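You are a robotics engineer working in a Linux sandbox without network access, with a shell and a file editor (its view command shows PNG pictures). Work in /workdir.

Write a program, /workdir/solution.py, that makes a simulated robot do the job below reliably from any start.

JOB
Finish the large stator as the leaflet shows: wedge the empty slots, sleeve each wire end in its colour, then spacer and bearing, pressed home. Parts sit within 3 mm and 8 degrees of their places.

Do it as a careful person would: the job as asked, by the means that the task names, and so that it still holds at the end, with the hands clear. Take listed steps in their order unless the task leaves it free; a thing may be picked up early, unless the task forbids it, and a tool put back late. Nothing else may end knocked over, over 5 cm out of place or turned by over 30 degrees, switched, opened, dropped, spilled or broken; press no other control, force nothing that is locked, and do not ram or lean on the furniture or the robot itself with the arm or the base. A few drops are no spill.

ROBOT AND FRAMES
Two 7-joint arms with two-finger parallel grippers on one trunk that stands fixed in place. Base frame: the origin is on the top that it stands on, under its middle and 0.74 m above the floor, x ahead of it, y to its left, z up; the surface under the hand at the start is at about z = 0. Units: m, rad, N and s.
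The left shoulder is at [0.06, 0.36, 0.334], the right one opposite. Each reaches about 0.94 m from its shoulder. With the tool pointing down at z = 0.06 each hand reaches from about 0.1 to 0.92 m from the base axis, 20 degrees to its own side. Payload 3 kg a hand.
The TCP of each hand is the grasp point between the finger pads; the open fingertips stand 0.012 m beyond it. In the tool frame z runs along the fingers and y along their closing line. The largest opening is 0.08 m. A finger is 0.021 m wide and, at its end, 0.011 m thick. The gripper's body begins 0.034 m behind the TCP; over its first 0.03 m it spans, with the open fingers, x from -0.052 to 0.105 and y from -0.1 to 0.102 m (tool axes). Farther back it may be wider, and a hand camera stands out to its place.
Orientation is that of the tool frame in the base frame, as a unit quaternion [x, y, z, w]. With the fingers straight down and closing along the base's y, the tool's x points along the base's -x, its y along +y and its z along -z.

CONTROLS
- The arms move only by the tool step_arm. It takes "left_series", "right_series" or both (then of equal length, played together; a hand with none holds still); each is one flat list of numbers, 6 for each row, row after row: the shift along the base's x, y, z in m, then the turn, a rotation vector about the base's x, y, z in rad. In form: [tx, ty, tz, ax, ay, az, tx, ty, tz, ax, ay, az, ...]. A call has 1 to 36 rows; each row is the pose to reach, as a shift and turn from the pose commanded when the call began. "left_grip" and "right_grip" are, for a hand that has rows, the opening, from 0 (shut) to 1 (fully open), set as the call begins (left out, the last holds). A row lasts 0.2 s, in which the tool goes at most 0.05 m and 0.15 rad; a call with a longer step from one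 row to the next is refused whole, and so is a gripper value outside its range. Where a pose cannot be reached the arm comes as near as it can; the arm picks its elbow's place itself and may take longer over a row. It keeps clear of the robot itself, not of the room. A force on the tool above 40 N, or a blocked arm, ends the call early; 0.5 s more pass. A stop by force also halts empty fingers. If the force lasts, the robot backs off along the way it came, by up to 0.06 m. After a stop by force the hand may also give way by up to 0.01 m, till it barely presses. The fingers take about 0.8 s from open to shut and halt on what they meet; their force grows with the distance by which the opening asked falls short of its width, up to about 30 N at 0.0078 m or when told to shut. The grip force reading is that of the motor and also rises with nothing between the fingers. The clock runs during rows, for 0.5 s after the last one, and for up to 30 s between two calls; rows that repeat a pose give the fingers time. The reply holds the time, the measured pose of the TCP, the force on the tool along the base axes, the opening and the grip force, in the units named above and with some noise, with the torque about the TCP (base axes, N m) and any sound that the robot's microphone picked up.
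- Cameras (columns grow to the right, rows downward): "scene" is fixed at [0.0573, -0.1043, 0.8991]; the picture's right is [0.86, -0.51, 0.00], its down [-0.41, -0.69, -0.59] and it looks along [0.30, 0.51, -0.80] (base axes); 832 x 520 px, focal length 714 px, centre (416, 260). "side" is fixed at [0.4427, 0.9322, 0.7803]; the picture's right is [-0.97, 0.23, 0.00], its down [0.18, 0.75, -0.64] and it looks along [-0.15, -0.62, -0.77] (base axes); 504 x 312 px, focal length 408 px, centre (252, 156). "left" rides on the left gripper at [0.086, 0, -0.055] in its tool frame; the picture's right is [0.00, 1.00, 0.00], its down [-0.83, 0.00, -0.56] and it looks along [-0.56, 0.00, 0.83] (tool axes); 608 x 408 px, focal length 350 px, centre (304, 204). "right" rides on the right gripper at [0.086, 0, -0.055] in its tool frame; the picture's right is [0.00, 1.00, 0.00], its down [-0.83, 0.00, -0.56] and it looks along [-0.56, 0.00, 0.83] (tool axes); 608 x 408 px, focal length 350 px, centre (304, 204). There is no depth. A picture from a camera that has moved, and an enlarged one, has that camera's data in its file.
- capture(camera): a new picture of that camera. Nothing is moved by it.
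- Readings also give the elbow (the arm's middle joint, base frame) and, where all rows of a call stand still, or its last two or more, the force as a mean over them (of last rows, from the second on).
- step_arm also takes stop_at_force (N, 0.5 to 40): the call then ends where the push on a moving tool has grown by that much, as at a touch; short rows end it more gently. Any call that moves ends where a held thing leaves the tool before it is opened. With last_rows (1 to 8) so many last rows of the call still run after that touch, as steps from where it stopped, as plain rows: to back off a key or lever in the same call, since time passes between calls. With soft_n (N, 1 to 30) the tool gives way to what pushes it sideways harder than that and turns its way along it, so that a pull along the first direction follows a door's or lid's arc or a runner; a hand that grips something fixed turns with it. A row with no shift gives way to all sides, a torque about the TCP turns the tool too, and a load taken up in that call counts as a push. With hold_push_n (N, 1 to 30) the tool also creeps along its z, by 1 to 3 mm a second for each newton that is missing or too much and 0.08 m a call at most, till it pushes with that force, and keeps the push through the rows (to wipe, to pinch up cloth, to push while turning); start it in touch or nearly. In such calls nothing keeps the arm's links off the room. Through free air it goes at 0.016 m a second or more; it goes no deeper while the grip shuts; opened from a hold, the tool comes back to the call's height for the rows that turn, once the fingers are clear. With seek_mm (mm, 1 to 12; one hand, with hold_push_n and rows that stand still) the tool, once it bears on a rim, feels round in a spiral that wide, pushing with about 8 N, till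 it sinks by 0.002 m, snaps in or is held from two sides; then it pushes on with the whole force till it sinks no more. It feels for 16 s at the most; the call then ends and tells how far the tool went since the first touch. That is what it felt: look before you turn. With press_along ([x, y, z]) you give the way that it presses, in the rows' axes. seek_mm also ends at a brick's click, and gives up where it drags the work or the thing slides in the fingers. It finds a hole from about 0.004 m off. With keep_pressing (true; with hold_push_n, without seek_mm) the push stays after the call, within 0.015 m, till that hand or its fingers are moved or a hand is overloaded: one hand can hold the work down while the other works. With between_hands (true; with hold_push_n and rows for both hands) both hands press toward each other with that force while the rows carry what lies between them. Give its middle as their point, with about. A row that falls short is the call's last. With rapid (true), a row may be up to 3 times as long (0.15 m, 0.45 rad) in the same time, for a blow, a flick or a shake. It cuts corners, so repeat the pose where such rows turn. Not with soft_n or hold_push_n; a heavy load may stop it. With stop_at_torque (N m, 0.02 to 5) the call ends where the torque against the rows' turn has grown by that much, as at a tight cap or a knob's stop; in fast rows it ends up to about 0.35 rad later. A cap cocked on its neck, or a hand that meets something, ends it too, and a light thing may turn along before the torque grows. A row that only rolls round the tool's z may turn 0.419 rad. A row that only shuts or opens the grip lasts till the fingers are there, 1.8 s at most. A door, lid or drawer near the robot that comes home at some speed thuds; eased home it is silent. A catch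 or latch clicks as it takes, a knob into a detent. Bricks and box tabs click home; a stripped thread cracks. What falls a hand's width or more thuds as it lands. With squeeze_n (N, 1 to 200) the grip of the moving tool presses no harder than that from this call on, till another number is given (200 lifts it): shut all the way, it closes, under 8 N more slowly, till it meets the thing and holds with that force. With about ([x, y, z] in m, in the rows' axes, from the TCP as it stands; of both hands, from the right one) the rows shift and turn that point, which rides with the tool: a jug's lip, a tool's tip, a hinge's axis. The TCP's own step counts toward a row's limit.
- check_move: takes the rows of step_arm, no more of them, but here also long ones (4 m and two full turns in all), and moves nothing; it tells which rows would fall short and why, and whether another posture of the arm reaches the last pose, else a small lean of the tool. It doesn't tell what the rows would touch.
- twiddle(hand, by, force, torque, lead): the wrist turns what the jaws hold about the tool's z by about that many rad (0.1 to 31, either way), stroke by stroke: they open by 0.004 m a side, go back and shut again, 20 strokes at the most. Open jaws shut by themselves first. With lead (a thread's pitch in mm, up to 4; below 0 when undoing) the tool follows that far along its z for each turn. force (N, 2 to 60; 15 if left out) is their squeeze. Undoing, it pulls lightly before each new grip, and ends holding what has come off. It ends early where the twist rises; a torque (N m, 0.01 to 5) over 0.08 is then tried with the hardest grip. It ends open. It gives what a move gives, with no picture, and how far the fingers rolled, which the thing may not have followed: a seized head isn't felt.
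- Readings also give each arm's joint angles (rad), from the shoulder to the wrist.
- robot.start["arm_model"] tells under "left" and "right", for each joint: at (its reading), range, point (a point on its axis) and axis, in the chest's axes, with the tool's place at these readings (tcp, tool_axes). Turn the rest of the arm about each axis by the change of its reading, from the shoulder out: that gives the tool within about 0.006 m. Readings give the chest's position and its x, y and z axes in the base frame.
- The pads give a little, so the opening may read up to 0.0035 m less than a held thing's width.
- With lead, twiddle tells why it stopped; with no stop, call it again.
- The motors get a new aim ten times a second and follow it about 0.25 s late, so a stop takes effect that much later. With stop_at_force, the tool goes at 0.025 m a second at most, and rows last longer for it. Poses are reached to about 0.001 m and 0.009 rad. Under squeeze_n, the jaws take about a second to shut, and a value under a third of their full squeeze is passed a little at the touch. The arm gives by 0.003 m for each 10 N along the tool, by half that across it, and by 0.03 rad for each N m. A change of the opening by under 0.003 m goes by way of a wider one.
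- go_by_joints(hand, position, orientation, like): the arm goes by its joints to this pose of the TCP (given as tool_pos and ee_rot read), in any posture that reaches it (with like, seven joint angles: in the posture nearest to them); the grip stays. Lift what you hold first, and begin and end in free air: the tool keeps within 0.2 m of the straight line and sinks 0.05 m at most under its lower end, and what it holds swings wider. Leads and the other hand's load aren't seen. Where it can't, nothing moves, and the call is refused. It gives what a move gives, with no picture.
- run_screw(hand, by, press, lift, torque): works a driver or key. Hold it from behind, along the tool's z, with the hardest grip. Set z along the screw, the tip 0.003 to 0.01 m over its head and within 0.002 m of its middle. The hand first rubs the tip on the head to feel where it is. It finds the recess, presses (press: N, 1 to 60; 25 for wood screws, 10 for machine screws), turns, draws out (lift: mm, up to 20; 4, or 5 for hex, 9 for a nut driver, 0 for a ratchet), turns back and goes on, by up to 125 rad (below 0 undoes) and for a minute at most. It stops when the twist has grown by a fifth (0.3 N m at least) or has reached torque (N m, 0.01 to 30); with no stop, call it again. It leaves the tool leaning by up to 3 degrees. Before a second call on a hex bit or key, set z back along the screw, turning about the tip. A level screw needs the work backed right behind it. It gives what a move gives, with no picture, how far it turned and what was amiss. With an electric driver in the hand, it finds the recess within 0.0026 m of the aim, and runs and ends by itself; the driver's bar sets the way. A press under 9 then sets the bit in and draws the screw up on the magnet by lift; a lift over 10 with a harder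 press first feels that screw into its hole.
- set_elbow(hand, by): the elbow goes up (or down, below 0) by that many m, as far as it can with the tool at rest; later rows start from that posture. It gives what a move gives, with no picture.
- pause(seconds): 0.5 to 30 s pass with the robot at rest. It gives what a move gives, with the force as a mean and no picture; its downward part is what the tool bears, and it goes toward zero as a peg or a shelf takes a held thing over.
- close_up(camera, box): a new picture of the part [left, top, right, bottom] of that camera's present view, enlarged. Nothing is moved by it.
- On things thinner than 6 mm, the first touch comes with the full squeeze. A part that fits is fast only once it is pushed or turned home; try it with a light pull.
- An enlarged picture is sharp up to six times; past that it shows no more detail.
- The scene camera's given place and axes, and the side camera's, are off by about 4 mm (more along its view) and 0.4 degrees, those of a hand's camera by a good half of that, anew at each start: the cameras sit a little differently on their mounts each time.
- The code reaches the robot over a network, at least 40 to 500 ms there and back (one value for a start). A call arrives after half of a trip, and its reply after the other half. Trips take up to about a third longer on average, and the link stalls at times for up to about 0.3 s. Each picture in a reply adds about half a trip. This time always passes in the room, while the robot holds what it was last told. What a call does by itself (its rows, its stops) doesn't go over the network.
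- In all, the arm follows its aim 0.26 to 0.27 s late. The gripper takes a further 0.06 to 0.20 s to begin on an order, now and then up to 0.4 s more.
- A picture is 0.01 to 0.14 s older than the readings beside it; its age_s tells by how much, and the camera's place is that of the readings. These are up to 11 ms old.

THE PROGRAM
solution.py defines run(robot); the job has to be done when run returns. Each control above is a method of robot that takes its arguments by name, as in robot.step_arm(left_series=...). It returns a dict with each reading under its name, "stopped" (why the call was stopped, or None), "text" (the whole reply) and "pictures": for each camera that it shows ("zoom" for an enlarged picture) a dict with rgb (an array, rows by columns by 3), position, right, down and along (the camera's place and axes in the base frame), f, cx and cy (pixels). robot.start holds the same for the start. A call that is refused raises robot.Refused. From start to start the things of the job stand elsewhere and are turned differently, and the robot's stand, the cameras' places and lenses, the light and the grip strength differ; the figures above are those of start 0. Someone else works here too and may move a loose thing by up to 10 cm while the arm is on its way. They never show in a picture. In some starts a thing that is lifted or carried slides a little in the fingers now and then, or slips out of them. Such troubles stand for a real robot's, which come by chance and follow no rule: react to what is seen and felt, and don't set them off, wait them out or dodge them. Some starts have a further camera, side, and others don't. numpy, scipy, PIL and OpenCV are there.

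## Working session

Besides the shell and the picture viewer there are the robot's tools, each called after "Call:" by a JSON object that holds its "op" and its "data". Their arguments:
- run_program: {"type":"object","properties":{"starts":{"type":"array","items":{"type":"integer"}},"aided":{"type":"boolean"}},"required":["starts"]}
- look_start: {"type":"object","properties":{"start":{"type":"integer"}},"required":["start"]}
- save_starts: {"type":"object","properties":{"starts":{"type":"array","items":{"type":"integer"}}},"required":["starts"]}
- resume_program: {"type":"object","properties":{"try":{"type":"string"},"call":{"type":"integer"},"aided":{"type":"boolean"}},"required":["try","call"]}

Start 0 reads:
time: 0.0
left_tool_pos: [0.3363, 0.4628, 0.3225]
left_ee_rot: [0.0, 1.0, 0.0, 0.0]
left_contact_force: [1.2, 0.8, -0.3]
left_torque: [0.0, 0.01, -0.02]
left_width: 0.08
left_grasp_force: 0.2
left_joint angles: [-0.075, -0.859, -0.262, 2.81, -0.215, 1.182, -0.166]
left_elbow: [-0.1251, 0.3662, 0.6021]
right_tool_pos: [0.5457, 0.0031, 0.3475]
right_ee_rot: [0.0, 1.0, 0.0, 0.0]
right_contact_force: [0.7, 0.2, -0.1]
right_torque: [0.0, -0.01, -0.01]
right_width: 0.0798
right_grasp_force: 0.1
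right_joint angles: [0.564, 0.166, 0.084, 1.815, -0.016, 1.161, 0.653]
right_elbow: [0.1683, -0.2826, 0.6309]
chest position: [0.0, -0.0001, 0.3341]
chest axes: [[1.0, -0.0002, 0.0], [0.0002, 1.0, 0.0], [0.0, 0.0, 1.0]]
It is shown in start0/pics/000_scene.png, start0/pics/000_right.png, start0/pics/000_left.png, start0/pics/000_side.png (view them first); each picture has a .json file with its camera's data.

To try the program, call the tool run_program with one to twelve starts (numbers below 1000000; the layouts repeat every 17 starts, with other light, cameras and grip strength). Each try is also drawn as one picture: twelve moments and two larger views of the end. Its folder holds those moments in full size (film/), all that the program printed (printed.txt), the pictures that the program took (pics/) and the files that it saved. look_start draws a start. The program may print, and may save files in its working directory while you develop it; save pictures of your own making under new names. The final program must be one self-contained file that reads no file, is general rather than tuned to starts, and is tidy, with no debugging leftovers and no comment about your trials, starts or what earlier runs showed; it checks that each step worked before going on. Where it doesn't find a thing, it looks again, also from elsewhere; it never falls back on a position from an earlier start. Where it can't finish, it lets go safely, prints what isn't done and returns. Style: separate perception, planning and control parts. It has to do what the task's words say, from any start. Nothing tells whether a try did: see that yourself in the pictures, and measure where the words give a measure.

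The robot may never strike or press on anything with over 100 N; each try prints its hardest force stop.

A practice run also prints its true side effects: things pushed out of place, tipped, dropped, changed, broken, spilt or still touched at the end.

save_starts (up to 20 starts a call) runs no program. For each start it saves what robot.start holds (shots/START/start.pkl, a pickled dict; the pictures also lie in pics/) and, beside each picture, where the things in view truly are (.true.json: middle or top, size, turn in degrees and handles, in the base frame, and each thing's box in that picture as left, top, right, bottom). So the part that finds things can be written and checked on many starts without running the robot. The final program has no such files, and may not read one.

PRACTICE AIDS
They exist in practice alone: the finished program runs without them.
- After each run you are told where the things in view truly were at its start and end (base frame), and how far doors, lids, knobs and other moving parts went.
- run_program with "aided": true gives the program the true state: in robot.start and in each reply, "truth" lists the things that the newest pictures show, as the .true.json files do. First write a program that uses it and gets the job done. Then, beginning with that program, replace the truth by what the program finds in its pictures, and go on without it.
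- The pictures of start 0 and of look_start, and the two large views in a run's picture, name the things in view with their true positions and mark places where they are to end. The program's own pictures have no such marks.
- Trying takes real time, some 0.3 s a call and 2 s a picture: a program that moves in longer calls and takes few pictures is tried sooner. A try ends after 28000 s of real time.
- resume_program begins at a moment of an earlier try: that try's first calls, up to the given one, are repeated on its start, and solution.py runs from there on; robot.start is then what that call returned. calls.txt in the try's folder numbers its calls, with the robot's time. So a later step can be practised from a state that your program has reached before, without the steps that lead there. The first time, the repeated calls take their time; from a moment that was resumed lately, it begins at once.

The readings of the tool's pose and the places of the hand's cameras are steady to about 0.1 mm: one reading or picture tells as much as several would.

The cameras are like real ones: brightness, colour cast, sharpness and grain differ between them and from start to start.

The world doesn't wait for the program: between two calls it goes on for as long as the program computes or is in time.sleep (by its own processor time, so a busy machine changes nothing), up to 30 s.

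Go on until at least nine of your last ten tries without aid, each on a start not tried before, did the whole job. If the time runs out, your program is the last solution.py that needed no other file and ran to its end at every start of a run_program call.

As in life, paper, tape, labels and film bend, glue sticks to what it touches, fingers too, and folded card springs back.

```bash
cd /workdir; ls -laR . | head -50; cat start0/pics/*.json; nproc; free -g; python3 -c "import cv2, scipy, numpy; print(cv2.__version__, scipy.__version__, numpy.__version__)"; python3 --version
```

```text
.:
total 16
drwxr-xr-x  4 agent agent 4096 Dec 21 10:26 .
drwxr-xr-x 22 root  root  4096 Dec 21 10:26 ..
drwxr-xr-x  2 agent agent 4096 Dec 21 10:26 pics
drwxr-xr-x  3 agent agent 4096 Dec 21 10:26 start0

./pics:
total 8
drwxr-xr-x 2 agent agent 4096 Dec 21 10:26 .
drwxr-xr-x 4 agent agent 4096 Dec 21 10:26 ..

./start0:
total 12
drwxr-xr-x 3 agent agent 4096 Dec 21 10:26 .
drwxr-xr-x 4 agent agent 4096 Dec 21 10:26 ..
drwxr-xr-x 2 agent agent 4096 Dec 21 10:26 pics

./start0/pics:
total 1500
drwxr-xr-x 2 agent agent   4096 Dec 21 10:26 .
drwxr-xr-x 3 agent agent   4096 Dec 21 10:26 ..
-rw-r--r-- 1 agent agent    194 Jan  1  1970 000_left.json
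-rw-r--r-- 1 agent agent 347136 Jan  1  1970 000_left.png
-rw-r--r-- 1 agent agent    196 Jan  1  1970 000_right.json
-rw-r--r-- 1 agent agent 304269 Jan  1  1970 000_right.png
-rw-r--r-- 1 agent agent    199 Jan  1  1970 000_scene.json
-rw-r--r-- 1 agent agent 608224 Jan  1  1970 000_scene.png
-rw-r--r-- 1 agent agent    198 Jan  1  1970 000_side.json
-rw-r--r-- 1 agent agent 244567 Jan  1  1970 000_side.png
{"position": [0.2509, 0.463, 0.377], "right": [0.0006, 1.0, -0.0021], "down": [0.8277, 0.0007, 0.5611], "along": [0.5611, -0.0021, -0.8277], "f": 349.6, "cx": 304.0, "cy": 204.0, "age_s": 0.042}{"position": [0.4593, 0.0031, 0.4032], "right": [0.0004, 1.0, -0.0022], "down": [0.8277, 0.0009, 0.5612], "along": [0.5612, -0.0021, -0.8277], "f": 349.6, "cx": 304.0, "cy": 204.0, "age_s": 0.044}{"position": [0.0573, -0.1043, 0.8991], "right": [0.8614, -0.5079, 0.0], "down": [-0.4082, -0.6924, -0.5949], "along": [0.3021, 0.5124, -0.8038], "f": 714.3, "cx": 416.0, "cy": 260.0, "age_s": 0.051}{"position": [0.4427, 0.9322, 0.7803], "right": [-0.9729, 0.2314, 0.0], "down": [0.1785, 0.7506, -0.6361], "along": [-0.1472, -0.6189, -0.7716], "f": 408.5, "cx": 252.0, "cy": 156.0, "age_s": 0.057}2
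               total        used        free      shared  buff/cache   available
Mem:               3           0           3           0           0           3
Swap:              0           0           0
4.12.0 1.16.1 2.3.5
Python 3.13.15
```

View /workdir/start0/pics/000_scene.png

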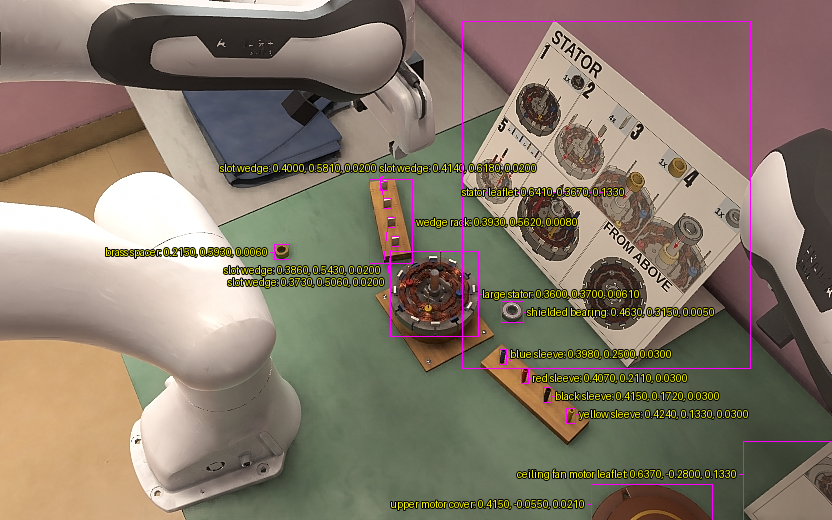

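View /workdir/start0/pics/000_right.png

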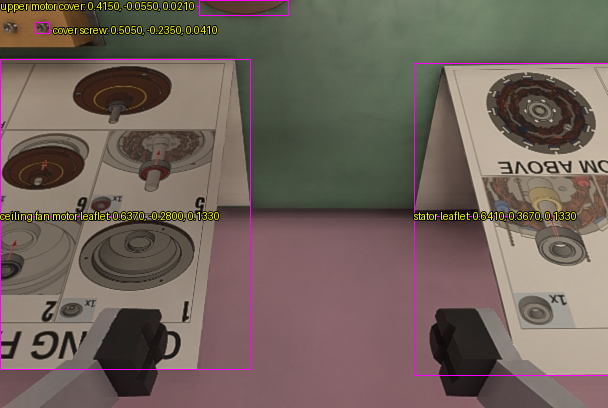

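View /workdir/start0/pics/000_left.png

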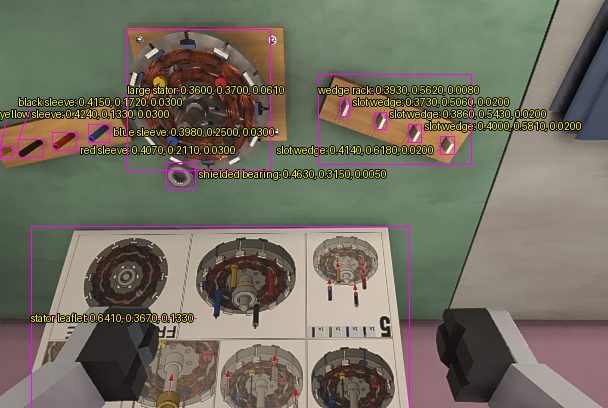

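View /workdir/start0/pics/000_side.png

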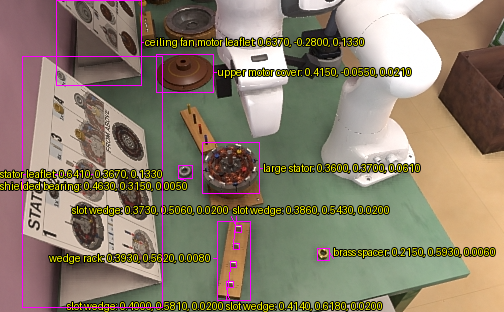

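Call:
{"op": "save_starts", "data": {"starts": [0,1,2,3,4,5,6,7,8,9,10,11,12,13,14,15,16]}}

```text
shots/0: start.pkl, pics/000_scene.true.json, pics/000_right.true.json, pics/000_left.true.json, pics/000_side.true.json
shots/1: start.pkl, pics/000_scene.true.json, pics/000_right.true.json, pics/000_left.true.json, pics/000_side.true.json
shots/2: start.pkl, pics/000_scene.true.json, pics/000_right.true.json, pics/000_left.true.json, pics/000_side.true.json
shots/3: start.pkl, pics/000_scene.true.json, pics/000_right.true.json, pics/000_left.true.json, pics/000_side.true.json
shots/4: start.pkl, pics/000_scene.true.json, pics/000_right.true.json, pics/000_left.true.json, pics/000_side.true.json
shots/5: start.pkl, pics/000_scene.true.json, pics/000_right.true.json, pics/000_left.true.json, pics/000_side.true.json
shots/6: start.pkl, pics/000_scene.true.json, pics/000_right.true.json, pics/000_left.true.json, pics/000_side.true.json
shots/7: start.pkl, pics/000_scene.true.json, pics/000_right.true.json, pics/000_left.true.json, pics/000_side.true.json
shots/8: start.pkl, pics/000_scene.true.json, pics/000_right.true.json, pics/000_left.true.json, pics/000_side.true.json
shots/9: start.pkl, pics/000_scene.true.json, pics/000_right.true.json, pics/000_left.true.json, pics/000_side.true.json
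shots/10: start.pkl, pics/000_scene.true.json, pics/000_right.true.json, pics/000_left.true.json, pics/000_side.true.json
shots/11: start.pkl, pics/000_scene.true.json, pics/000_right.true.json, pics/000_left.true.json, pics/000_side.true.json
shots/12: start.pkl, pics/000_scene.true.json, pics/000_right.true.json, pics/000_left.true.json, pics/000_side.true.json
shots/13: start.pkl, pics/000_scene.true.json, pics/000_right.true.json, pics/000_left.true.json, pics/000_side.true.json
shots/14: start.pkl, pics/000_scene.true.json, pics/000_right.true.json, pics/000_left.true.json, pics/000_side.true.json
shots/15: start.pkl, pics/000_scene.true.json, pics/000_right.true.json, pics/000_left.true.json, pics/000_side.true.json
shots/16: start.pkl, pics/000_scene.true.json, pics/000_right.true.json, pics/000_left.true.json, pics/000_side.true.json
```

```bash
cd /workdir; ls -R shots/0; python3 -m json.tool shots/0/pics/000_scene.true.json | tr -d ' \n' | fold -w 4000; echo; python3 -c "
import pickle
s=pickle.load(open('shots/0/start.pkl','rb'))
for k,v in s.items():
    if k=='pictures':
        for c,p in v.items(): print(c,{a:(b if a!='rgb' else b.shape) for a,b in p.items()})
    else: print(k,v)
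"
```

```text
shots/0:
pics
start.pkl

shots/0/pics:
000_left.json
000_left.png
000_left.true.json
000_right.json
000_right.png
000_right.true.json
000_scene.json
000_scene.png
000_scene.true.json
000_side.json
000_side.png
000_side.true.json
{"time_s":0.0,"things":[{"name":"redsleeve","centre":[0.407,0.211,0.03],"size":[0.007,0.007,0.032],"yaw":-78.0,"tilt":0,"foot_top_z":[0.014,0.046],"box":[521,368,528,383]},{"name":"yellowsleeve","centre":[0.424,0.133,0.03],"size":[0.007,0.007,0.032],"yaw":-78.0,"tilt":0,"foot_top_z":[0.014,0.046],"box":[566,408,575,423]},{"name":"bluesleeve","centre":[0.398,0.25,0.03],"size":[0.007,0.007,0.032],"yaw":-78.0,"tilt":0,"foot_top_z":[0.014,0.046],"box":[499,349,506,364]},{"name":"blacksleeve","centre":[0.415,0.172,0.03],"size":[0.007,0.007,0.032],"yaw":-78.0,"tilt":0,"foot_top_z":[0.014,0.046],"box":[543,387,551,402]},{"name":"slotwedge","centre":[0.414,0.618,0.02],"size":[0.003,0.011,0.028],"yaw":-110.0,"tilt":0,"foot_top_z":[0.006,0.034],"box":[380,181,387,190]},{"name":"slotwedge","centre":[0.4,0.581,0.02],"size":[0.003,0.011,0.028],"yaw":-110.0,"tilt":0,"foot_top_z":[0.006,0.034],"box":[383,198,391,208]},{"name":"slotwedge","centre":[0.386,0.543,0.02],"size":[0.003,0.011,0.028],"yaw":-110.0,"tilt":0,"foot_top_z":[0.006,0.034],"box":[387,217,395,227]},{"name":"slotwedge","centre":[0.373,0.506,0.02],"size":[0.003,0.011,0.028],"yaw":-110.0,"tilt":0,"foot_top_z":[0.006,0.034],"box":[391,236,399,246]},{"name":"brassspacer","centre":[0.215,0.593,0.006],"size":[0.022,0.022,0.012],"yaw":100.0,"tilt":0,"foot_top_z":[0.0,0.012],"box":[274,244,289,259]},{"name":"shieldedbearing","centre":[0.463,0.315,0.005],"size":[0.032,0.032,0.01],"yaw":-26.0,"tilt":0,"foot_top_z":[0.0,0.01],"box":[501,301,523,322]},{"name":"largestator","centre":[0.36,0.37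,0.061],"size":[0.125,0.125,0.108],"yaw":-90.0,"tilt":0,"foot_top_z":[0.007,0.115],"box":[390,251,478,336]},{"name":"wedgerack","centre":[0.393,0.562,0.008],"size":[0.16,0.044,0.016],"yaw":-110.0,"tilt":0,"foot_top_z":[0.0,0.016],"box":[369,179,412,263]},{"name":"uppermotorcover","centre":[0.415,-0.055,0.021],"size":[0.165,0.168,0.042],"yaw":-70.0,"tilt":0,"foot_top_z":[0.0,0.042],"box":[591,484,712,520]},{"name":"coverscrew","centre":[0.505,-0.235,0.041],"size":[0.009,0.009,0.016],"yaw":-90.0,"tilt":0,"foot_top_z":[0.033,0.049]},{"name":"statorleaflet","centre":[0.641,0.367,0.133],"size":[0.42,0.193,0.265],"yaw":-89.0,"tilt":0,"foot_top_z":[0.0,0.265],"box":[462,21,750,368]},{"name":"ceilingfanmotorleaflet","centre":[0.637,-0.28,0.133],"size":[0.42,0.193,0.265],"yaw":-90.0,"tilt":0,"foot_top_z":[0.0,0.265],"box":[743,441,832,520]}]}
stopped None
text time: 0.0
left_tool_pos: [0.3363, 0.4628, 0.3225]
left_ee_rot: [0.0, 1.0, 0.0, 0.0]
left_contact_force: [1.2, 0.8, -0.3]
left_torque: [0.0, 0.01, -0.02]
left_width: 0.08
left_grasp_force: 0.2
left_joint angles: [-0.075, -0.859, -0.262, 2.81, -0.215, 1.182, -0.166]
left_elbow: [-0.1251, 0.3662, 0.6021]
right_tool_pos: [0.5457, 0.0031, 0.3475]
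right_ee_rot: [0.0, 1.0, 0.0, 0.0]
right_contact_force: [0.7, 0.2, -0.1]
right_torque: [0.0, -0.01, -0.01]
right_width: 0.0798
right_grasp_force: 0.1
right_joint angles: [0.564, 0.166, 0.084, 1.815, -0.016, 1.161, 0.653]
right_elbow: [0.1683, -0.2826, 0.6309]
chest position: [0.0, -0.0001, 0.3341]
chest axes: [[1.0, -0.0002, 0.0], [0.0002, 1.0, 0.0], [0.0, 0.0, 1.0]]
time 0.0
left_tool_pos [0.3363, 0.4628, 0.3225]
left_ee_rot [0.0, 1.0, 0.0, 0.0]
left_contact_force [1.2, 0.8, -0.3]
left_torque [0.0, 0.01, -0.02]
left_width 0.08
left_grasp_force 0.2
left_joint angles [-0.075, -0.859, -0.262, 2.81, -0.215, 1.182, -0.166]
left_elbow [-0.1251, 0.3662, 0.6021]
right_tool_pos [0.5457, 0.0031, 0.3475]
right_ee_rot [0.0, 1.0, 0.0, 0.0]
right_contact_force [0.7, 0.2, -0.1]
right_torque [0.0, -0.01, -0.01]
right_width 0.0798
right_grasp_force 0.1
right_joint angles [0.564, 0.166, 0.084, 1.815, -0.016, 1.161, 0.653]
right_elbow [0.1683, -0.2826, 0.6309]
chest position [0.0, -0.0001, 0.3341]
chest axes [[1.0, -0.0002, 0.0], [0.0002, 1.0, 0.0], [0.0, 0.0, 1.0]]
scene {'position': array([ 0.0573, -0.1043,  0.8991]), 'right': array([ 0.8614, -0.5079,  0.    ]), 'down': array([-0.4082, -0.6924, -0.5949]), 'along': array([ 0.3021,  0.5124, -0.8038]), 'f': 714.3, 'cx': 416.0, 'cy': 260.0, 'age_s': 0.051, 'rgb': (520, 832, 3)}
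right {'position': array([0.4593, 0.0031, 0.4032]), 'right': array([ 4.0e-04,  1.0e+00, -2.2e-03]), 'down': array([0.8277, 0.0009, 0.5612]), 'along': array([ 0.5612, -0.0021, -0.8277]), 'f': 349.6, 'cx': 304.0, 'cy': 204.0, 'age_s': 0.044, 'rgb': (408, 608, 3)}
left {'position': array([0.2509, 0.463 , 0.377 ]), 'right': array([ 6.0e-04,  1.0e+00, -2.1e-03]), 'down': array([8.277e-01, 7.000e-04, 5.611e-01]), 'along': array([ 0.5611, -0.0021, -0.8277]), 'f': 349.6, 'cx': 304.0, 'cy': 204.0, 'age_s': 0.042, 'rgb': (408, 608, 3)}
side {'position': array([0.4427, 0.9322, 0.7803]), 'right': array([-0.9729,  0.2314,  0.    ]), 'down': array([ 0.1785,  0.7506, -0.6361]), 'along': array([-0.1472, -0.6189, -0.7716]), 'f': 408.5, 'cx': 252.0, 'cy': 156.0, 'age_s': 0.057, 'rgb': (312, 504, 3)}
arm_model {'left': {'at': [-0.07453, -0.85888, -0.26232, 2.81033, -0.21398, 1.18106, -0.16616], 'range': [[-2.86234, 2.86234], [-1.72788, 1.72788], [-2.86234, 2.86234], [0.10472, 3.03687], [-2.86234, 2.86234], [-0.57596, 3.12414], [-3.64774, 2.07694]], 'point': [[0.06, 0.36, 0.0], [0.06, 0.36, 0.0], [-0.1786, 0.3422, 0.2065], [-0.1283, 0.3674, 0.2668], [0.2494, 0.4484, 0.1955], [0.2494, 0.4484, 0.1955], [0.3362, 0.4629, 0.0885]], 'axis': [[0.0, 0.0, -1.0], [-0.0745, 0.9972, 0.0], [0.755, 0.0564, -0.6533], [-0.2409, 0.9505, -0.1964], [-0.9123, -0.1527, 0.3799], [-0.1651, 0.9863, 0.0001], [0.0, -0.0001, 1.0]], 'slides': [False, False, False, False, False, False, False], 'tcp': [0.3362, 0.4629, -0.0115], 'tool_axes': [[-1.0, 0.0003, 0.0], [0.0003, 1.0, 0.0001], [0.0, 0.0001, -1.0]]}, 'right': {'at': [0.56409, 0.16598, 0.08308, 1.81584, -0.01484, 1.16029, 0.65206], 'range': [[-2.86234, 2.86234], [-1.72788, 1.72788], [-2.86234, 2.86234], [0.10472, 3.03687], [-2.86234, 2.86234], [-0.57596, 3.12414],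 [-3.64774, 2.07694]], 'point': [[0.06, -0.36, 0.0], [0.06, -0.36, 0.0], [0.1041, -0.3321, 0.3117], [0.169, -0.283, 0.2981], [0.4758, -0.0503, 0.2206], [0.4758, -0.0503, 0.2206], [0.5457, 0.0031, 0.1136]], 'axis': [[0.0, 0.0, 1.0], [-0.5347, 0.8451, 0.0], [0.1396, 0.0883, 0.9863], [-0.6019, 0.7984, 0.0137], [0.7289, 0.5563, -0.399], [-0.6067, 0.7949, 0.0], [0.0, 0.0001, -1.0]], 'slides': [False, False, False, False, False, False, False], 'tcp': [0.5457, 0.0031, 0.0136], 'tool_axes': [[-1.0, 0.0001, 0.0], [0.0001, 1.0, 0.0001], [0.0, 0.0001, -1.0]]}}
```

```bash
cd /workdir; cat > /tmp/sum.py <<'E'
import json,pickle,glob
for i in range(17):
    s=pickle.load(open(f'shots/{i}/start.pkl','rb'))
    T={}
    for f in glob.glob(f'shots/{i}/pics/*.true.json'):
        for t in json.load(open(f))['things']:
            T[(t['name'],tuple(t['centre']))]=t
    print('==',i,list(s['pictures']),s['left_tool_pos'],s['right_tool_pos'],s['pictures']['scene']['position'], s['pictures']['scene']['f'],s['pictures']['left']['f'])
    for k in sorted(T):
        t=T[k]; print('   ',t['name'],t['centre'],t['size'],t['yaw'],t['tilt'])
E
python3 /tmp/sum.py | head -130
```

```text
== 0 ['scene', 'right', 'left', 'side'] [0.3363, 0.4628, 0.3225] [0.5457, 0.0031, 0.3475] [ 0.0573 -0.1043  0.8991] 714.3 349.6
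    black sleeve [0.415, 0.172, 0.03] [0.007, 0.007, 0.032] -78.0 0
    blue sleeve [0.398, 0.25, 0.03] [0.007, 0.007, 0.032] -78.0 0
    brass spacer [0.215, 0.593, 0.006] [0.022, 0.022, 0.012] 100.0 0
    ceiling fan motor leaflet [0.637, -0.28, 0.133] [0.42, 0.193, 0.265] -90.0 0
    cover screw [0.505, -0.235, 0.041] [0.009, 0.009, 0.016] -90.0 0
    large stator [0.36, 0.37, 0.061] [0.125, 0.125, 0.108] -90.0 0
    red sleeve [0.407, 0.211, 0.03] [0.007, 0.007, 0.032] -78.0 0
    shielded bearing [0.463, 0.315, 0.005] [0.032, 0.032, 0.01] -26.0 0
    slot wedge [0.373, 0.506, 0.02] [0.003, 0.011, 0.028] -110.0 0
    slot wedge [0.386, 0.543, 0.02] [0.003, 0.011, 0.028] -110.0 0
    slot wedge [0.4, 0.581, 0.02] [0.003, 0.011, 0.028] -110.0 0
    slot wedge [0.414, 0.618, 0.02] [0.003, 0.011, 0.028] -110.0 0
    stator leaflet [0.641, 0.367, 0.133] [0.42, 0.193, 0.265] -89.0 0
    upper motor cover [0.415, -0.055, 0.021] [0.165, 0.168, 0.042] -70.0 0
    wedge rack [0.393, 0.562, 0.008] [0.16, 0.044, 0.016] -110.0 0
    yellow sleeve [0.424, 0.133, 0.03] [0.007, 0.007, 0.032] -78.0 0
== 1 ['scene', 'right', 'left', 'side'] [0.0686, 0.7799, 0.3907] [0.5703, 0.0464, 0.3377] [0.004  1.1979 0.7099] 681.1 349.6
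    black sleeve [0.419, 0.254, 0.03] [0.007, 0.007, 0.032] -106.0 0
    blue sleeve [0.442, 0.331, 0.03] [0.007, 0.007, 0.032] -106.0 0
    brass spacer [0.419, 0.579, 0.006] [0.022, 0.022, 0.012] -38.0 0
    ceiling fan motor leaflet [0.637, -0.18, 0.133] [0.42, 0.193, 0.265] -90.0 0
    cover screw [0.505, -0.195, 0.041] [0.009, 0.009, 0.016] -90.0 0
    cover screw [0.505, -0.165, 0.041] [0.009, 0.009, 0.016] -90.0 0
    cover screw [0.505, -0.135, 0.041] [0.009, 0.009, 0.016] -90.0 0
    red sleeve [0.43, 0.293, 0.03] [0.007, 0.007, 0.032] -106.0 0
    shielded bearing [0.267, 0.333, 0.005] [0.032, 0.032, 0.01] 28.0 0
    slot wedge [0.154, 0.647, 0.02] [0.003, 0.011, 0.028] -56.0 0
    slot wedge [0.176, 0.613, 0.02] [0.003, 0.011, 0.028] -56.0 0
    slot wedge [0.198, 0.58, 0.02] [0.003, 0.011, 0.028] -56.0 0
    slot wedge [0.22, 0.547, 0.02] [0.003, 0.011, 0.028] -56.0 0
    upper motor cover [0.415, 0.045, 0.021] [0.165, 0.168, 0.042] -70.0 0
    yellow screwdriver [0.505, -0.232, 0.083] [0.026, 0.026, 0.157] -90.0 2
    yellow sleeve [0.408, 0.216, 0.03] [0.007, 0.007, 0.032] -106.0 0
== 2 ['scene', 'right', 'left', 'side'] [0.3498, 0.4358, 0.3934] [0.5556, 0.0691, 0.3458] [ 0.1028 -0.2163  0.8141] 714.3 349.6
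    black sleeve [0.378, 0.152, 0.03] [0.007, 0.007, 0.032] -102.0 0
    blue sleeve [0.394, 0.231, 0.03] [0.007, 0.007, 0.032] -102.0 0
    brass spacer [0.449, 0.543, 0.006] [0.022, 0.022, 0.012] -64.0 0
    ceiling fan motor leaflet [0.637, -0.28, 0.133] [0.42, 0.193, 0.265] -90.0 0
    large stator [0.36, 0.37, 0.061] [0.125, 0.125, 0.108] -90.0 0
    red sleeve [0.386, 0.192, 0.03] [0.007, 0.007, 0.032] -102.0 0
    shielded bearing [0.297, 0.165, 0.005] [0.032, 0.032, 0.01] -20.0 0
    sleeve rack [0.382, 0.172, 0.014] [0.16, 0.044, 0.028] -102.0 0
    slot wedge [0.286, 0.617, 0.02] [0.003, 0.011, 0.028] -80.0 0
    slot wedge [0.293, 0.577, 0.02] [0.003, 0.011, 0.028] -80.0 0
    slot wedge [0.3, 0.538, 0.02] [0.003, 0.011, 0.028] -80.0 0
    slot wedge [0.307, 0.499, 0.02] [0.003, 0.011, 0.028] -80.0 0
    stator leaflet [0.611, 0.42, 0.133] [0.42, 0.193, 0.265] -86.0 0
    upper motor cover [0.415, -0.055, 0.021] [0.165, 0.168, 0.042] -70.0 0
    wedge rack [0.297, 0.558, 0.008] [0.16, 0.044, 0.016] -80.0 0
    yellow sleeve [0.37, 0.113, 0.03] [0.007, 0.007, 0.032] -102.0 0
== 3 ['scene', 'right', 'left', 'side'] [0.4342, 0.4903, 0.3212] [0.5515, 0.0953, 0.3052] [-0.1847 -0.3415  0.7419] 659.0 349.6
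    black sleeve [0.178, -0.024, 0.03] [0.007, 0.007, 0.032] -55.0 0
    blue sleeve [0.132, 0.042, 0.03] [0.007, 0.007, 0.032] -55.0 0
    brass spacer [0.396, 0.227, 0.006] [0.022, 0.022, 0.012] -20.0 0
    folded blue shorts [0.28, 0.633, 0.024] [0.317, 0.278, 0.016] -89.0 0
    folded grey shorts [0.274, 0.624, 0.008] [0.317, 0.278, 0.016] -91.0 0
    large stator [0.31, 0.12, 0.061] [0.125, 0.125, 0.108] -90.0 0
    red sleeve [0.155, 0.009, 0.03] [0.007, 0.007, 0.032] -55.0 0
    shielded bearing [0.344, -0.072, 0.005] [0.032, 0.032, 0.01] -5.0 0
    slot wedge [0.187, 0.283, 0.02] [0.003, 0.011, 0.028] -86.0 0
    slot wedge [0.19, 0.243, 0.02] [0.003, 0.011, 0.028] -86.0 0
    slot wedge [0.193, 0.203, 0.02] [0.003, 0.011, 0.028] -86.0 0
    slot wedge [0.196, 0.163, 0.02] [0.003, 0.011, 0.028] -86.0 0
    stator leaflet [0.579, 0.084, 0.133] [0.42, 0.193, 0.265] -88.0 0
    yellow sleeve [0.2, -0.056, 0.03] [0.007, 0.007, 0.032] -55.0 0
== 4 ['scene', 'right', 'left', 'side'] [0.3153, 0.4238, 0.3377] [0.5494, 0.1073, 0.373] [-0.0085 -0.0882  0.9078] 714.3 349.6
    black sleeve [0.225, 0.273, 0.03] [0.007, 0.007, 0.032] -100.0 0
    blue sleeve [0.239, 0.351, 0.03] [0.007, 0.007, 0.032] -100.0 0
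    brass spacer [0.459, 0.452, 0.006] [0.022, 0.022, 0.012] -109.0 0
    large stator [0.36, 0.37, 0.061] [0.125, 0.125, 0.108] -90.0 0
    red sleeve [0.232, 0.312, 0.03] [0.007, 0.007, 0.032] -100.0 0
    shielded bearing [0.446, 0.261, 0.005] [0.032, 0.032, 0.01] 62.0 0
    sleeve rack [0.228, 0.292, 0.014] [0.16, 0.044, 0.028] -100.0 0
    slot wedge [0.208, 0.633, 0.02] [0.003, 0.011, 0.028] -60.0 0
    slot wedge [0.228, 0.599, 0.02] [0.003, 0.011, 0.028] -60.0 0
    slot wedge [0.248, 0.564, 0.02] [0.003, 0.011, 0.028] -60.0 0
    slot wedge [0.268, 0.529, 0.02] [0.003, 0.011, 0.028] -60.0 0
    stator leaflet [0.634, 0.37, 0.133] [0.42, 0.193, 0.265] -90.0 0
    upper motor cover [0.415, -0.055, 0.021] [0.165, 0.168, 0.042] -70.0 0
    wedge rack [0.238, 0.581, 0.008] [0.16, 0.044, 0.016] -60.0 0
    yellow sleeve [0.218, 0.233, 0.03] [0.007, 0.007, 0.032] -100.0 0
== 5 ['scene', 'right', 'left', 'side'] [0.4175, 0.5386, 0.3541] [0.5576, 0.0488, 0.3721] [-0.0721  0.7483  0.6922] 714.3 349.6
    black sleeve [0.434, -0.053, 0.03] [0.007, 0.007, 0.032] -105.0 0
    blue sleeve [0.454, 0.025, 0.03] [0.007, 0.007, 0.032] -105.0 0
    brass spacer [0.471, 0.256, 0.006] [0.022, 0.022, 0.012] 6.0 0
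    folded blue shorts [0.33, 0.683, 0.024] [0.317, 0.278, 0.016] -89.0 0
    folded grey shorts [0.324, 0.674, 0.008] [0.317, 0.278, 0.016] -91.0 0
    large stator [0.36, 0.17, 0.061] [0.125, 0.125, 0.108] -90.0 0
    red sleeve [0.444, -0.014, 0.03] [0.007, 0.007, 0.032] -105.0 0
    shielded bearing [0.277, 0.049, 0.005] [0.032, 0.032, 0.01] 122.0 0
    sleeve rack [0.439, -0.033, 0.014] [0.16, 0.044, 0.028] -105.0 0
    slot wedge [0.321, 0.311, 0.02] [0.003, 0.011, 0.028] -119.0 0
    slot wedge [0.341, 0.346, 0.02] [0.003, 0.011, 0.028] -119.0 0
    slot wedge [0.36, 0.381, 0.02] [0.003, 0.011, 0.028] -119.0 0
    slot wedge [0.379, 0.416, 0.02] [0.003, 0.011, 0.028] -119.0 0
    stator leaflet [0.618, 0.196, 0.133] [0.42, 0.193, 0.265] -91.0 0
    wedge rack [0.35, 0.363, 0.008] [0.16, 0.044, 0.016] -119.0 0
    yellow sleeve [0.423, -0.091, 0.03] [0.007, 0.007, 0.032] -105.0 0
== 6 ['scene', 'right', 'left', 'side'] [0.3534, 0.4521, 0.3421] [0.5188, 0.0233, 0.2872] [0.5554 0.5944 0.8011] 645.7 349.6
    black sleeve [0.27, -0.1, 0.03] [0.007, 0.007, 0.032] -100.0 0
    blue sleeve [0.284, -0.021, 0.03] [0.007, 0.007, 0.032] -100.0 0
    brass spacer [0.415, 0.2, 0.006] [0.022, 0.022, 0.012] -56.0 0
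    folded blue shorts [0.28, 0.633, 0.024] [0.317, 0.278, 0.016] -89.0 0
    folded grey shorts [0.274, 0.624, 0.008] [0.317, 0.278, 0.016] -91.0 0
    large stator [0.31, 0.12, 0.061] [0.125, 0.125, 0.108] -90.0 0
    red sleeve [0.277, -0.061, 0.03] [0.007, 0.007, 0.032] -100.0 0
    shielded bearing [0.396, -0.054, 0.005] [0.032, 0.032, 0.01] -134.0 0
    sleeve rack [0.274, -0.08, 0.014] [0.16, 0.044, 0.028] -100.0 0
    slot wedge [0.304, 0.271, 0.02] [0.003, 0.011, 0.028] -110.0 0
    slot wedge [0.318, 0.308, 0.02] [0.003, 0.011, 0.028] -110.0 0
    slot wedge [0.332, 0.346, 0.02] [0.003, 0.011, 0.028] -110.0 0
    slot wedge [0.346, 0.384, 0.02] [0.003, 0.011, 0.028] -110.0 0
    stator leaflet [0.564, 0.139, 0.133] [0.42, 0.193, 0.265] -88.0 0
    wedge rack [0.325, 0.327, 0.008] [0.16, 0.044, 0.016] -110.0 0
    yellow sleeve [0.263, -0.139, 0.03] [0.007, 0.007, 0.032] -100.0 0
== 7 ['scene', 'right', 'left', 'side'] [0.3915, 0.5043, 0.3666] [0.5554, 0.0711, 0.3769] [ 0.0338 -0.2435  0.9031] 714.3 349.6
    black sleeve [0.164, 0.031, 0.03] [0.007, 0.007, 0.032] -55.0 0
    blue sleeve [0.118, 0.097, 0.03] [0.007, 0.007, 0.032] -55.0 0
    brass spacer [0.126, 0.256, 0.006] [0.022, 0.022, 0.012] -32.0 0
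    folded blue shorts [0.28, 0.683, 0.024] [0.317, 0.278, 0.016] -89.0 0
    folded grey shorts [0.274, 0.674, 0.008] [0.317, 0.278, 0.016] -91.0 0
    large stator [0.31, 0.17, 0.061] [0.125, 0.125, 0.108] -90.0 0
    red sleeve [0.141, 0.064, 0.03] [0.007, 0.007, 0.032] -55.0 0
    shielded bearing [0.347, 0.344, 0.005] [0.032, 0.032, 0.01] 73.0 0
    slot wedge [0.272, 0.431, 0.02] [0.003, 0.011, 0.028] -82.0 0
    slot wedge [0.277, 0.392, 0.02] [0.003, 0.011, 0.028] -82.0 0
    slot wedge [0.283, 0.352, 0.02] [0.003, 0.011, 0.028] -82.0 0
    slot wedge [0.288, 0.312, 0.02] [0.003, 0.011, 0.028] -82.0 0
    stator leaflet [0.524, 0.142, 0.133] [0.42, 0.193, 0.265] -88.0 0Exception ignored on flushing sys.stdout:
BrokenPipeError: [Errno 32] Broken pipe
```

```bash
cd /workdir; python3 -c "
from PIL import Image
for j,rng in enumerate([range(0,6),range(6,12),range(12,17)]):
    W=Image.new('RGB',(832*2,520*3))
    for n,i in enumerate(rng):
        W.paste(Image.open(f'shots/{i}/pics/000_scene.png'),(832*(n%2),520*(n//2)))
    W.save(f'/tmp/m{j}.png')
"
```

```text
(no output)
```

View /tmp/m0.png

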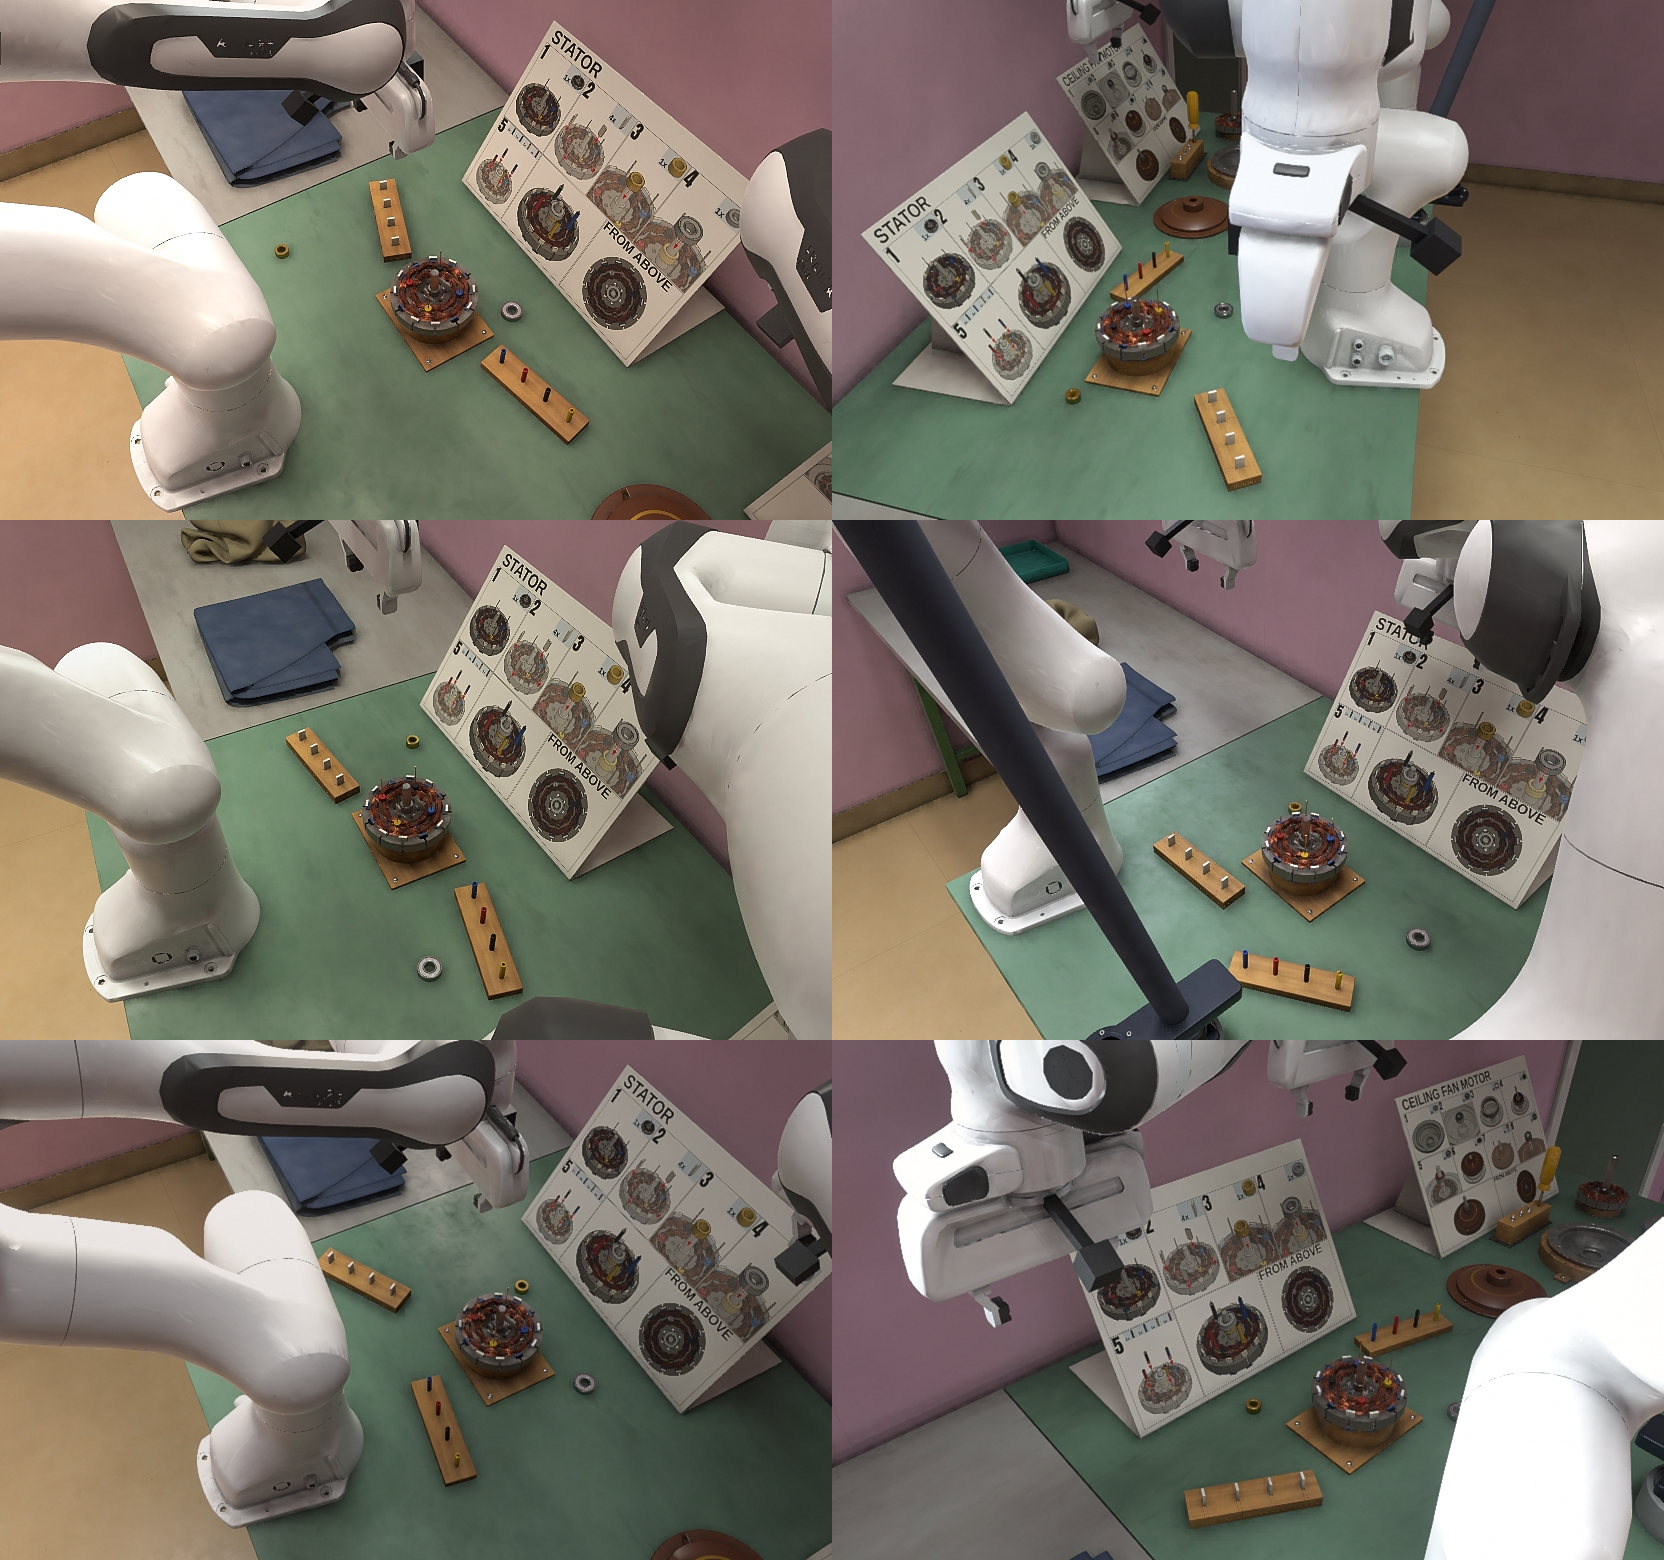

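```bash
cd /workdir; cat > /tmp/sum.py <<'E'
import json,pickle,glob
for i in range(17):
    s=pickle.load(open(f'shots/{i}/start.pkl','rb'))
    T={}
    for f in glob.glob(f'shots/{i}/pics/*.true.json'):
        for t in json.load(open(f))['things']:
            T[(t['name'],tuple(t['centre']))]=t
    print('==',i,len(s['pictures']),s['left_tool_pos'],s['right_tool_pos'],s['pictures']['scene']['position'], s['chest position'], s['left_joint angles'])
    o=[]
    for k in sorted(T):
        t=T[k]
        if t['name'] in ('large stator','brass spacer','shielded bearing','stator leaflet','blue sleeve','yellow sleeve','slot wedge'):
            o.append(f"{t['name'].split()[-1 if 'sleeve' not in t['name'] else 0]}({t['centre'][0]},{t['centre'][1]},{t['yaw']:.0f})")
    print('   ',' '.join(o))
E
python3 /tmp/sum.py
```

```text
== 0 4 [0.3363, 0.4628, 0.3225] [0.5457, 0.0031, 0.3475] [ 0.0573 -0.1043  0.8991] [0.0, -0.0001, 0.3341] [-0.075, -0.859, -0.262, 2.81, -0.215, 1.182, -0.166]
    blue(0.398,0.25,-78) spacer(0.215,0.593,100) stator(0.36,0.37,-90) bearing(0.463,0.315,-26) wedge(0.373,0.506,-110) wedge(0.386,0.543,-110) wedge(0.4,0.581,-110) wedge(0.414,0.618,-110) leaflet(0.641,0.367,-89) yellow(0.424,0.133,-78)
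== 1 4 [0.0686, 0.7799, 0.3907] [0.5703, 0.0464, 0.3377] [0.004  1.1979 0.7099] [-0.0, 0.0001, 0.334] [-1.548, -0.429, -0.002, 2.36, 0.0, 1.211, -1.55]
    blue(0.442,0.331,-106) spacer(0.419,0.579,-38) bearing(0.267,0.333,28) wedge(0.154,0.647,-56) wedge(0.176,0.613,-56) wedge(0.198,0.58,-56) wedge(0.22,0.547,-56) yellow(0.408,0.216,-106)
== 2 4 [0.3498, 0.4358, 0.3934] [0.5556, 0.0691, 0.3458] [ 0.1028 -0.2163  0.8141] [0.0002, -0.0001, 0.3341] [-0.162, -0.846, -0.073, 2.639, -0.056, 1.347, -0.199]
    blue(0.394,0.231,-102) spacer(0.449,0.543,-64) stator(0.36,0.37,-90) bearing(0.297,0.165,-20) wedge(0.286,0.617,-80) wedge(0.293,0.577,-80) wedge(0.3,0.538,-80) wedge(0.307,0.499,-80) leaflet(0.611,0.42,-86) yellow(0.37,0.113,-102)
== 3 4 [0.4342, 0.4903, 0.3212] [0.5515, 0.0953, 0.3052] [-0.1847 -0.3415  0.7419] [-0.0, -0.0001, 0.3342] [-0.354, -0.452, 0.017, 2.56, 0.009, 1.031, -0.342]
    blue(0.132,0.042,-55) spacer(0.396,0.227,-20) stator(0.31,0.12,-90) bearing(0.344,-0.072,-5) wedge(0.187,0.283,-86) wedge(0.19,0.243,-86) wedge(0.193,0.203,-86) wedge(0.196,0.163,-86) leaflet(0.579,0.084,-88) yellow(0.2,-0.056,-55)
== 4 4 [0.3153, 0.4238, 0.3377] [0.5494, 0.1073, 0.373] [-0.0085 -0.0882  0.9078] [-0.0001, -0.0, 0.3339] [0.103, -1.021, -0.3, 2.84, -0.265, 1.312, 0.01]
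    blue(0.239,0.351,-100) spacer(0.459,0.452,-109) stator(0.36,0.37,-90) bearing(0.446,0.261,62) wedge(0.208,0.633,-60) wedge(0.228,0.599,-60) wedge(0.248,0.564,-60) wedge(0.268,0.529,-60) leaflet(0.634,0.37,-90) yellow(0.218,0.233,-100)
== 5 4 [0.4175, 0.5386, 0.3541] [0.5576, 0.0488, 0.3721] [-0.0721  0.7483  0.6922] [0.0001, 0.0001, 0.3341] [-0.457, -0.473, -0.007, 2.491, -0.003, 1.122, -0.461]
    blue(0.454,0.025,-105) spacer(0.471,0.256,6) stator(0.36,0.17,-90) bearing(0.277,0.049,122) wedge(0.321,0.311,-119) wedge(0.341,0.346,-119) wedge(0.36,0.381,-119) wedge(0.379,0.416,-119) leaflet(0.618,0.196,-91) yellow(0.423,-0.091,-105)
== 6 4 [0.3534, 0.4521, 0.3421] [0.5188, 0.0233, 0.2872] [0.5554 0.5944 0.8011] [0.0001, -0.0002, 0.334] [-0.264, -0.796, -0.037, 2.744, -0.028, 1.194, -0.279]
    blue(0.284,-0.021,-100) spacer(0.415,0.2,-56) stator(0.31,0.12,-90) bearing(0.396,-0.054,-134) wedge(0.304,0.271,-110) wedge(0.318,0.308,-110) wedge(0.332,0.346,-110) wedge(0.346,0.384,-110) leaflet(0.564,0.139,-88) yellow(0.263,-0.139,-100)
== 7 4 [0.3915, 0.5043, 0.3666] [0.5554, 0.0711, 0.3769] [ 0.0338 -0.2435  0.9031] [-0.0001, 0.0002, 0.3341] [-0.457, -0.611, 0.042, 2.564, 0.026, 1.189, -0.435]
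    blue(0.118,0.097,-55) spacer(0.126,0.256,-32) stator(0.31,0.17,-90) bearing(0.347,0.344,73) wedge(0.272,0.431,-82) wedge(0.277,0.392,-82) wedge(0.283,0.352,-82) wedge(0.288,0.312,-82) leaflet(0.524,0.142,-88) yellow(0.187,-0.001,-55)
== 8 4 [0.3773, 0.5501, 0.3283] [0.4843, 0.0319, 0.3696] [-0.0596 -0.1248  0.8825] [0.0, 0.0001, 0.3341] [-0.546, -0.55, 0.005, 2.62, 0.003, 1.072, -0.543]
    blue(0.282,0.038,-84) spacer(0.353,0.012,69) stator(0.36,0.17,-90) bearing(0.469,0.077,-8) wedge(0.296,0.34,-94) wedge(0.299,0.38,-94) wedge(0.301,0.42,-94) wedge(0.304,0.46,-94) leaflet(0.636,0.133,-90) yellow(0.294,-0.081,-84)
== 9 4 [0.374, 0.4917, 0.3126] [0.5379, 0.0728, 0.375] [-0.0865  0.8802  0.8201] [-0.0, 0.0, 0.334] [-0.421, -0.641, 0.023, 2.724, 0.016, 1.056, -0.41]
    blue(0.279,0.253,-80) spacer(0.411,0.531,-34) stator(0.36,0.37,-90) bearing(0.469,0.431,39) wedge(0.237,0.639,-84) wedge(0.241,0.599,-84) wedge(0.245,0.559,-84) wedge(0.249,0.519,-84) leaflet(0.629,0.311,-90) yellow(0.301,0.135,-80)
== 10 4 [0.4151, 0.5283, 0.2921] [0.6129, 0.0622, 0.3022] [ 0.5604 -0.4313  0.6179] [0.0, 0.0001, 0.334] [-0.478, -0.426, 0.035, 2.618, 0.017, 0.948, -0.457]
    blue(0.304,0.056,-85) spacer(0.19,0.264,-52) stator(0.36,0.17,-90) bearing(0.172,0.185,-36) wedge(0.343,0.32,-114) wedge(0.359,0.356,-114) wedge(0.376,0.393,-114) wedge(0.392,0.429,-114) leaflet(0.632,0.167,-86) yellow(0.314,-0.063,-85)
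== 11 4 [0.4022, 0.4221, 0.2941] [0.4841, 0.0344, 0.3544] [ 0.3105 -0.5522  0.7119] [-0.0, -0.0001, 0.334] [-0.199, -0.588, 0.019, 2.738, 0.012, 0.991, -0.19]
    blue(0.166,-0.044,-60) spacer(0.371,0.29,90) stator(0.31,0.12,-90) bearing(0.294,-0.034,100) wedge(0.283,0.373,-78) wedge(0.292,0.334,-78) wedge(0.301,0.295,-78) wedge(0.309,0.256,-78) leaflet(0.578,0.045,-86) yellow(0.226,-0.148,-60)
== 12 4 [0.0689, 0.7797, 0.2966] [0.5638, 0.0429, 0.3157] [0.0369 1.1598 0.7502] [0.0, -0.0001, 0.3339] [-1.548, -0.344, -0.002, 2.532, 0.0, 0.951, -1.55]
    blue(0.289,0.311,-75) spacer(0.455,0.516,-2) bearing(0.223,0.456,8) wedge(0.175,0.663,-66) wedge(0.192,0.627,-66) wedge(0.208,0.59,-66) wedge(0.225,0.554,-66) yellow(0.32,0.195,-75)
== 13 4 [0.4095, 0.5485, 0.3439] [0.5568, 0.0581, 0.3558] [-0.3314 -0.3395  1.0952] [0.0001, -0.0001, 0.3342] [-0.48, -0.471, -0.014, 2.517, -0.007, 1.096, -0.489]
    blue(0.348,-0.005,-123) spacer(0.407,0.345,-153) stator(0.31,0.12,-90) bearing(0.475,-0.103,177) wedge(0.292,0.28,-117) wedge(0.31,0.316,-117) wedge(0.328,0.352,-117) wedge(0.346,0.387,-117) leaflet(0.556,0.184,-94) yellow(0.283,-0.106,-123)
== 14 4 [0.4713, 0.4972, 0.3971] [0.4795, 0.0733, 0.3873] [-0.0075  0.8399  0.7916] [-0.0, -0.0001, 0.3339] [-0.319, -0.389, -0.002, 2.309, 0.0, 1.222, -0.321]
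    blue(0.301,0.243,-72) spacer(0.216,0.558,85) stator(0.36,0.37,-90) bearing(0.199,0.058,64) wedge(0.365,0.493,-94) wedge(0.368,0.533,-94) wedge(0.371,0.573,-94) wedge(0.373,0.613,-94) leaflet(0.553,0.339,-85) yellow(0.338,0.129,-72)
== 15 4 [0.2996, 0.4413, 0.3844] [0.6292, 0.0027, 0.29] [0.0664 0.0896 1.0138] [0.0001, 0.0001, 0.334] [-0.22, -1.028, -0.08, 2.749, -0.068, 1.421, -0.251]
    blue(0.222,0.07,-114) spacer(0.384,0.294,-140) stator(0.36,0.17,-90) bearing(0.296,0.042,-40) wedge(0.258,0.278,-117) wedge(0.276,0.314,-117) wedge(0.294,0.349,-117) wedge(0.313,0.385,-117) leaflet(0.566,0.158,-81) yellow(0.172,-0.039,-114)
== 16 4 [0.3314, 0.3942, 0.3902] [0.5182, 0.0639, 0.3543] [-0.2643 -0.4106  1.0775] [-0.0001, 0.0002, 0.334] [-0.024, -0.944, -0.077, 2.697, -0.063, 1.389, -0.058]
    blue(0.237,-0.034,-56) spacer(0.326,0.283,-143) stator(0.31,0.12,-90) bearing(0.206,0.077,-38) wedge(0.188,0.156,-98) wedge(0.194,0.196,-98) wedge(0.199,0.235,-98) wedge(0.204,0.275,-98) leaflet(0.497,0.101,-90) yellow(0.304,-0.134,-56)
```

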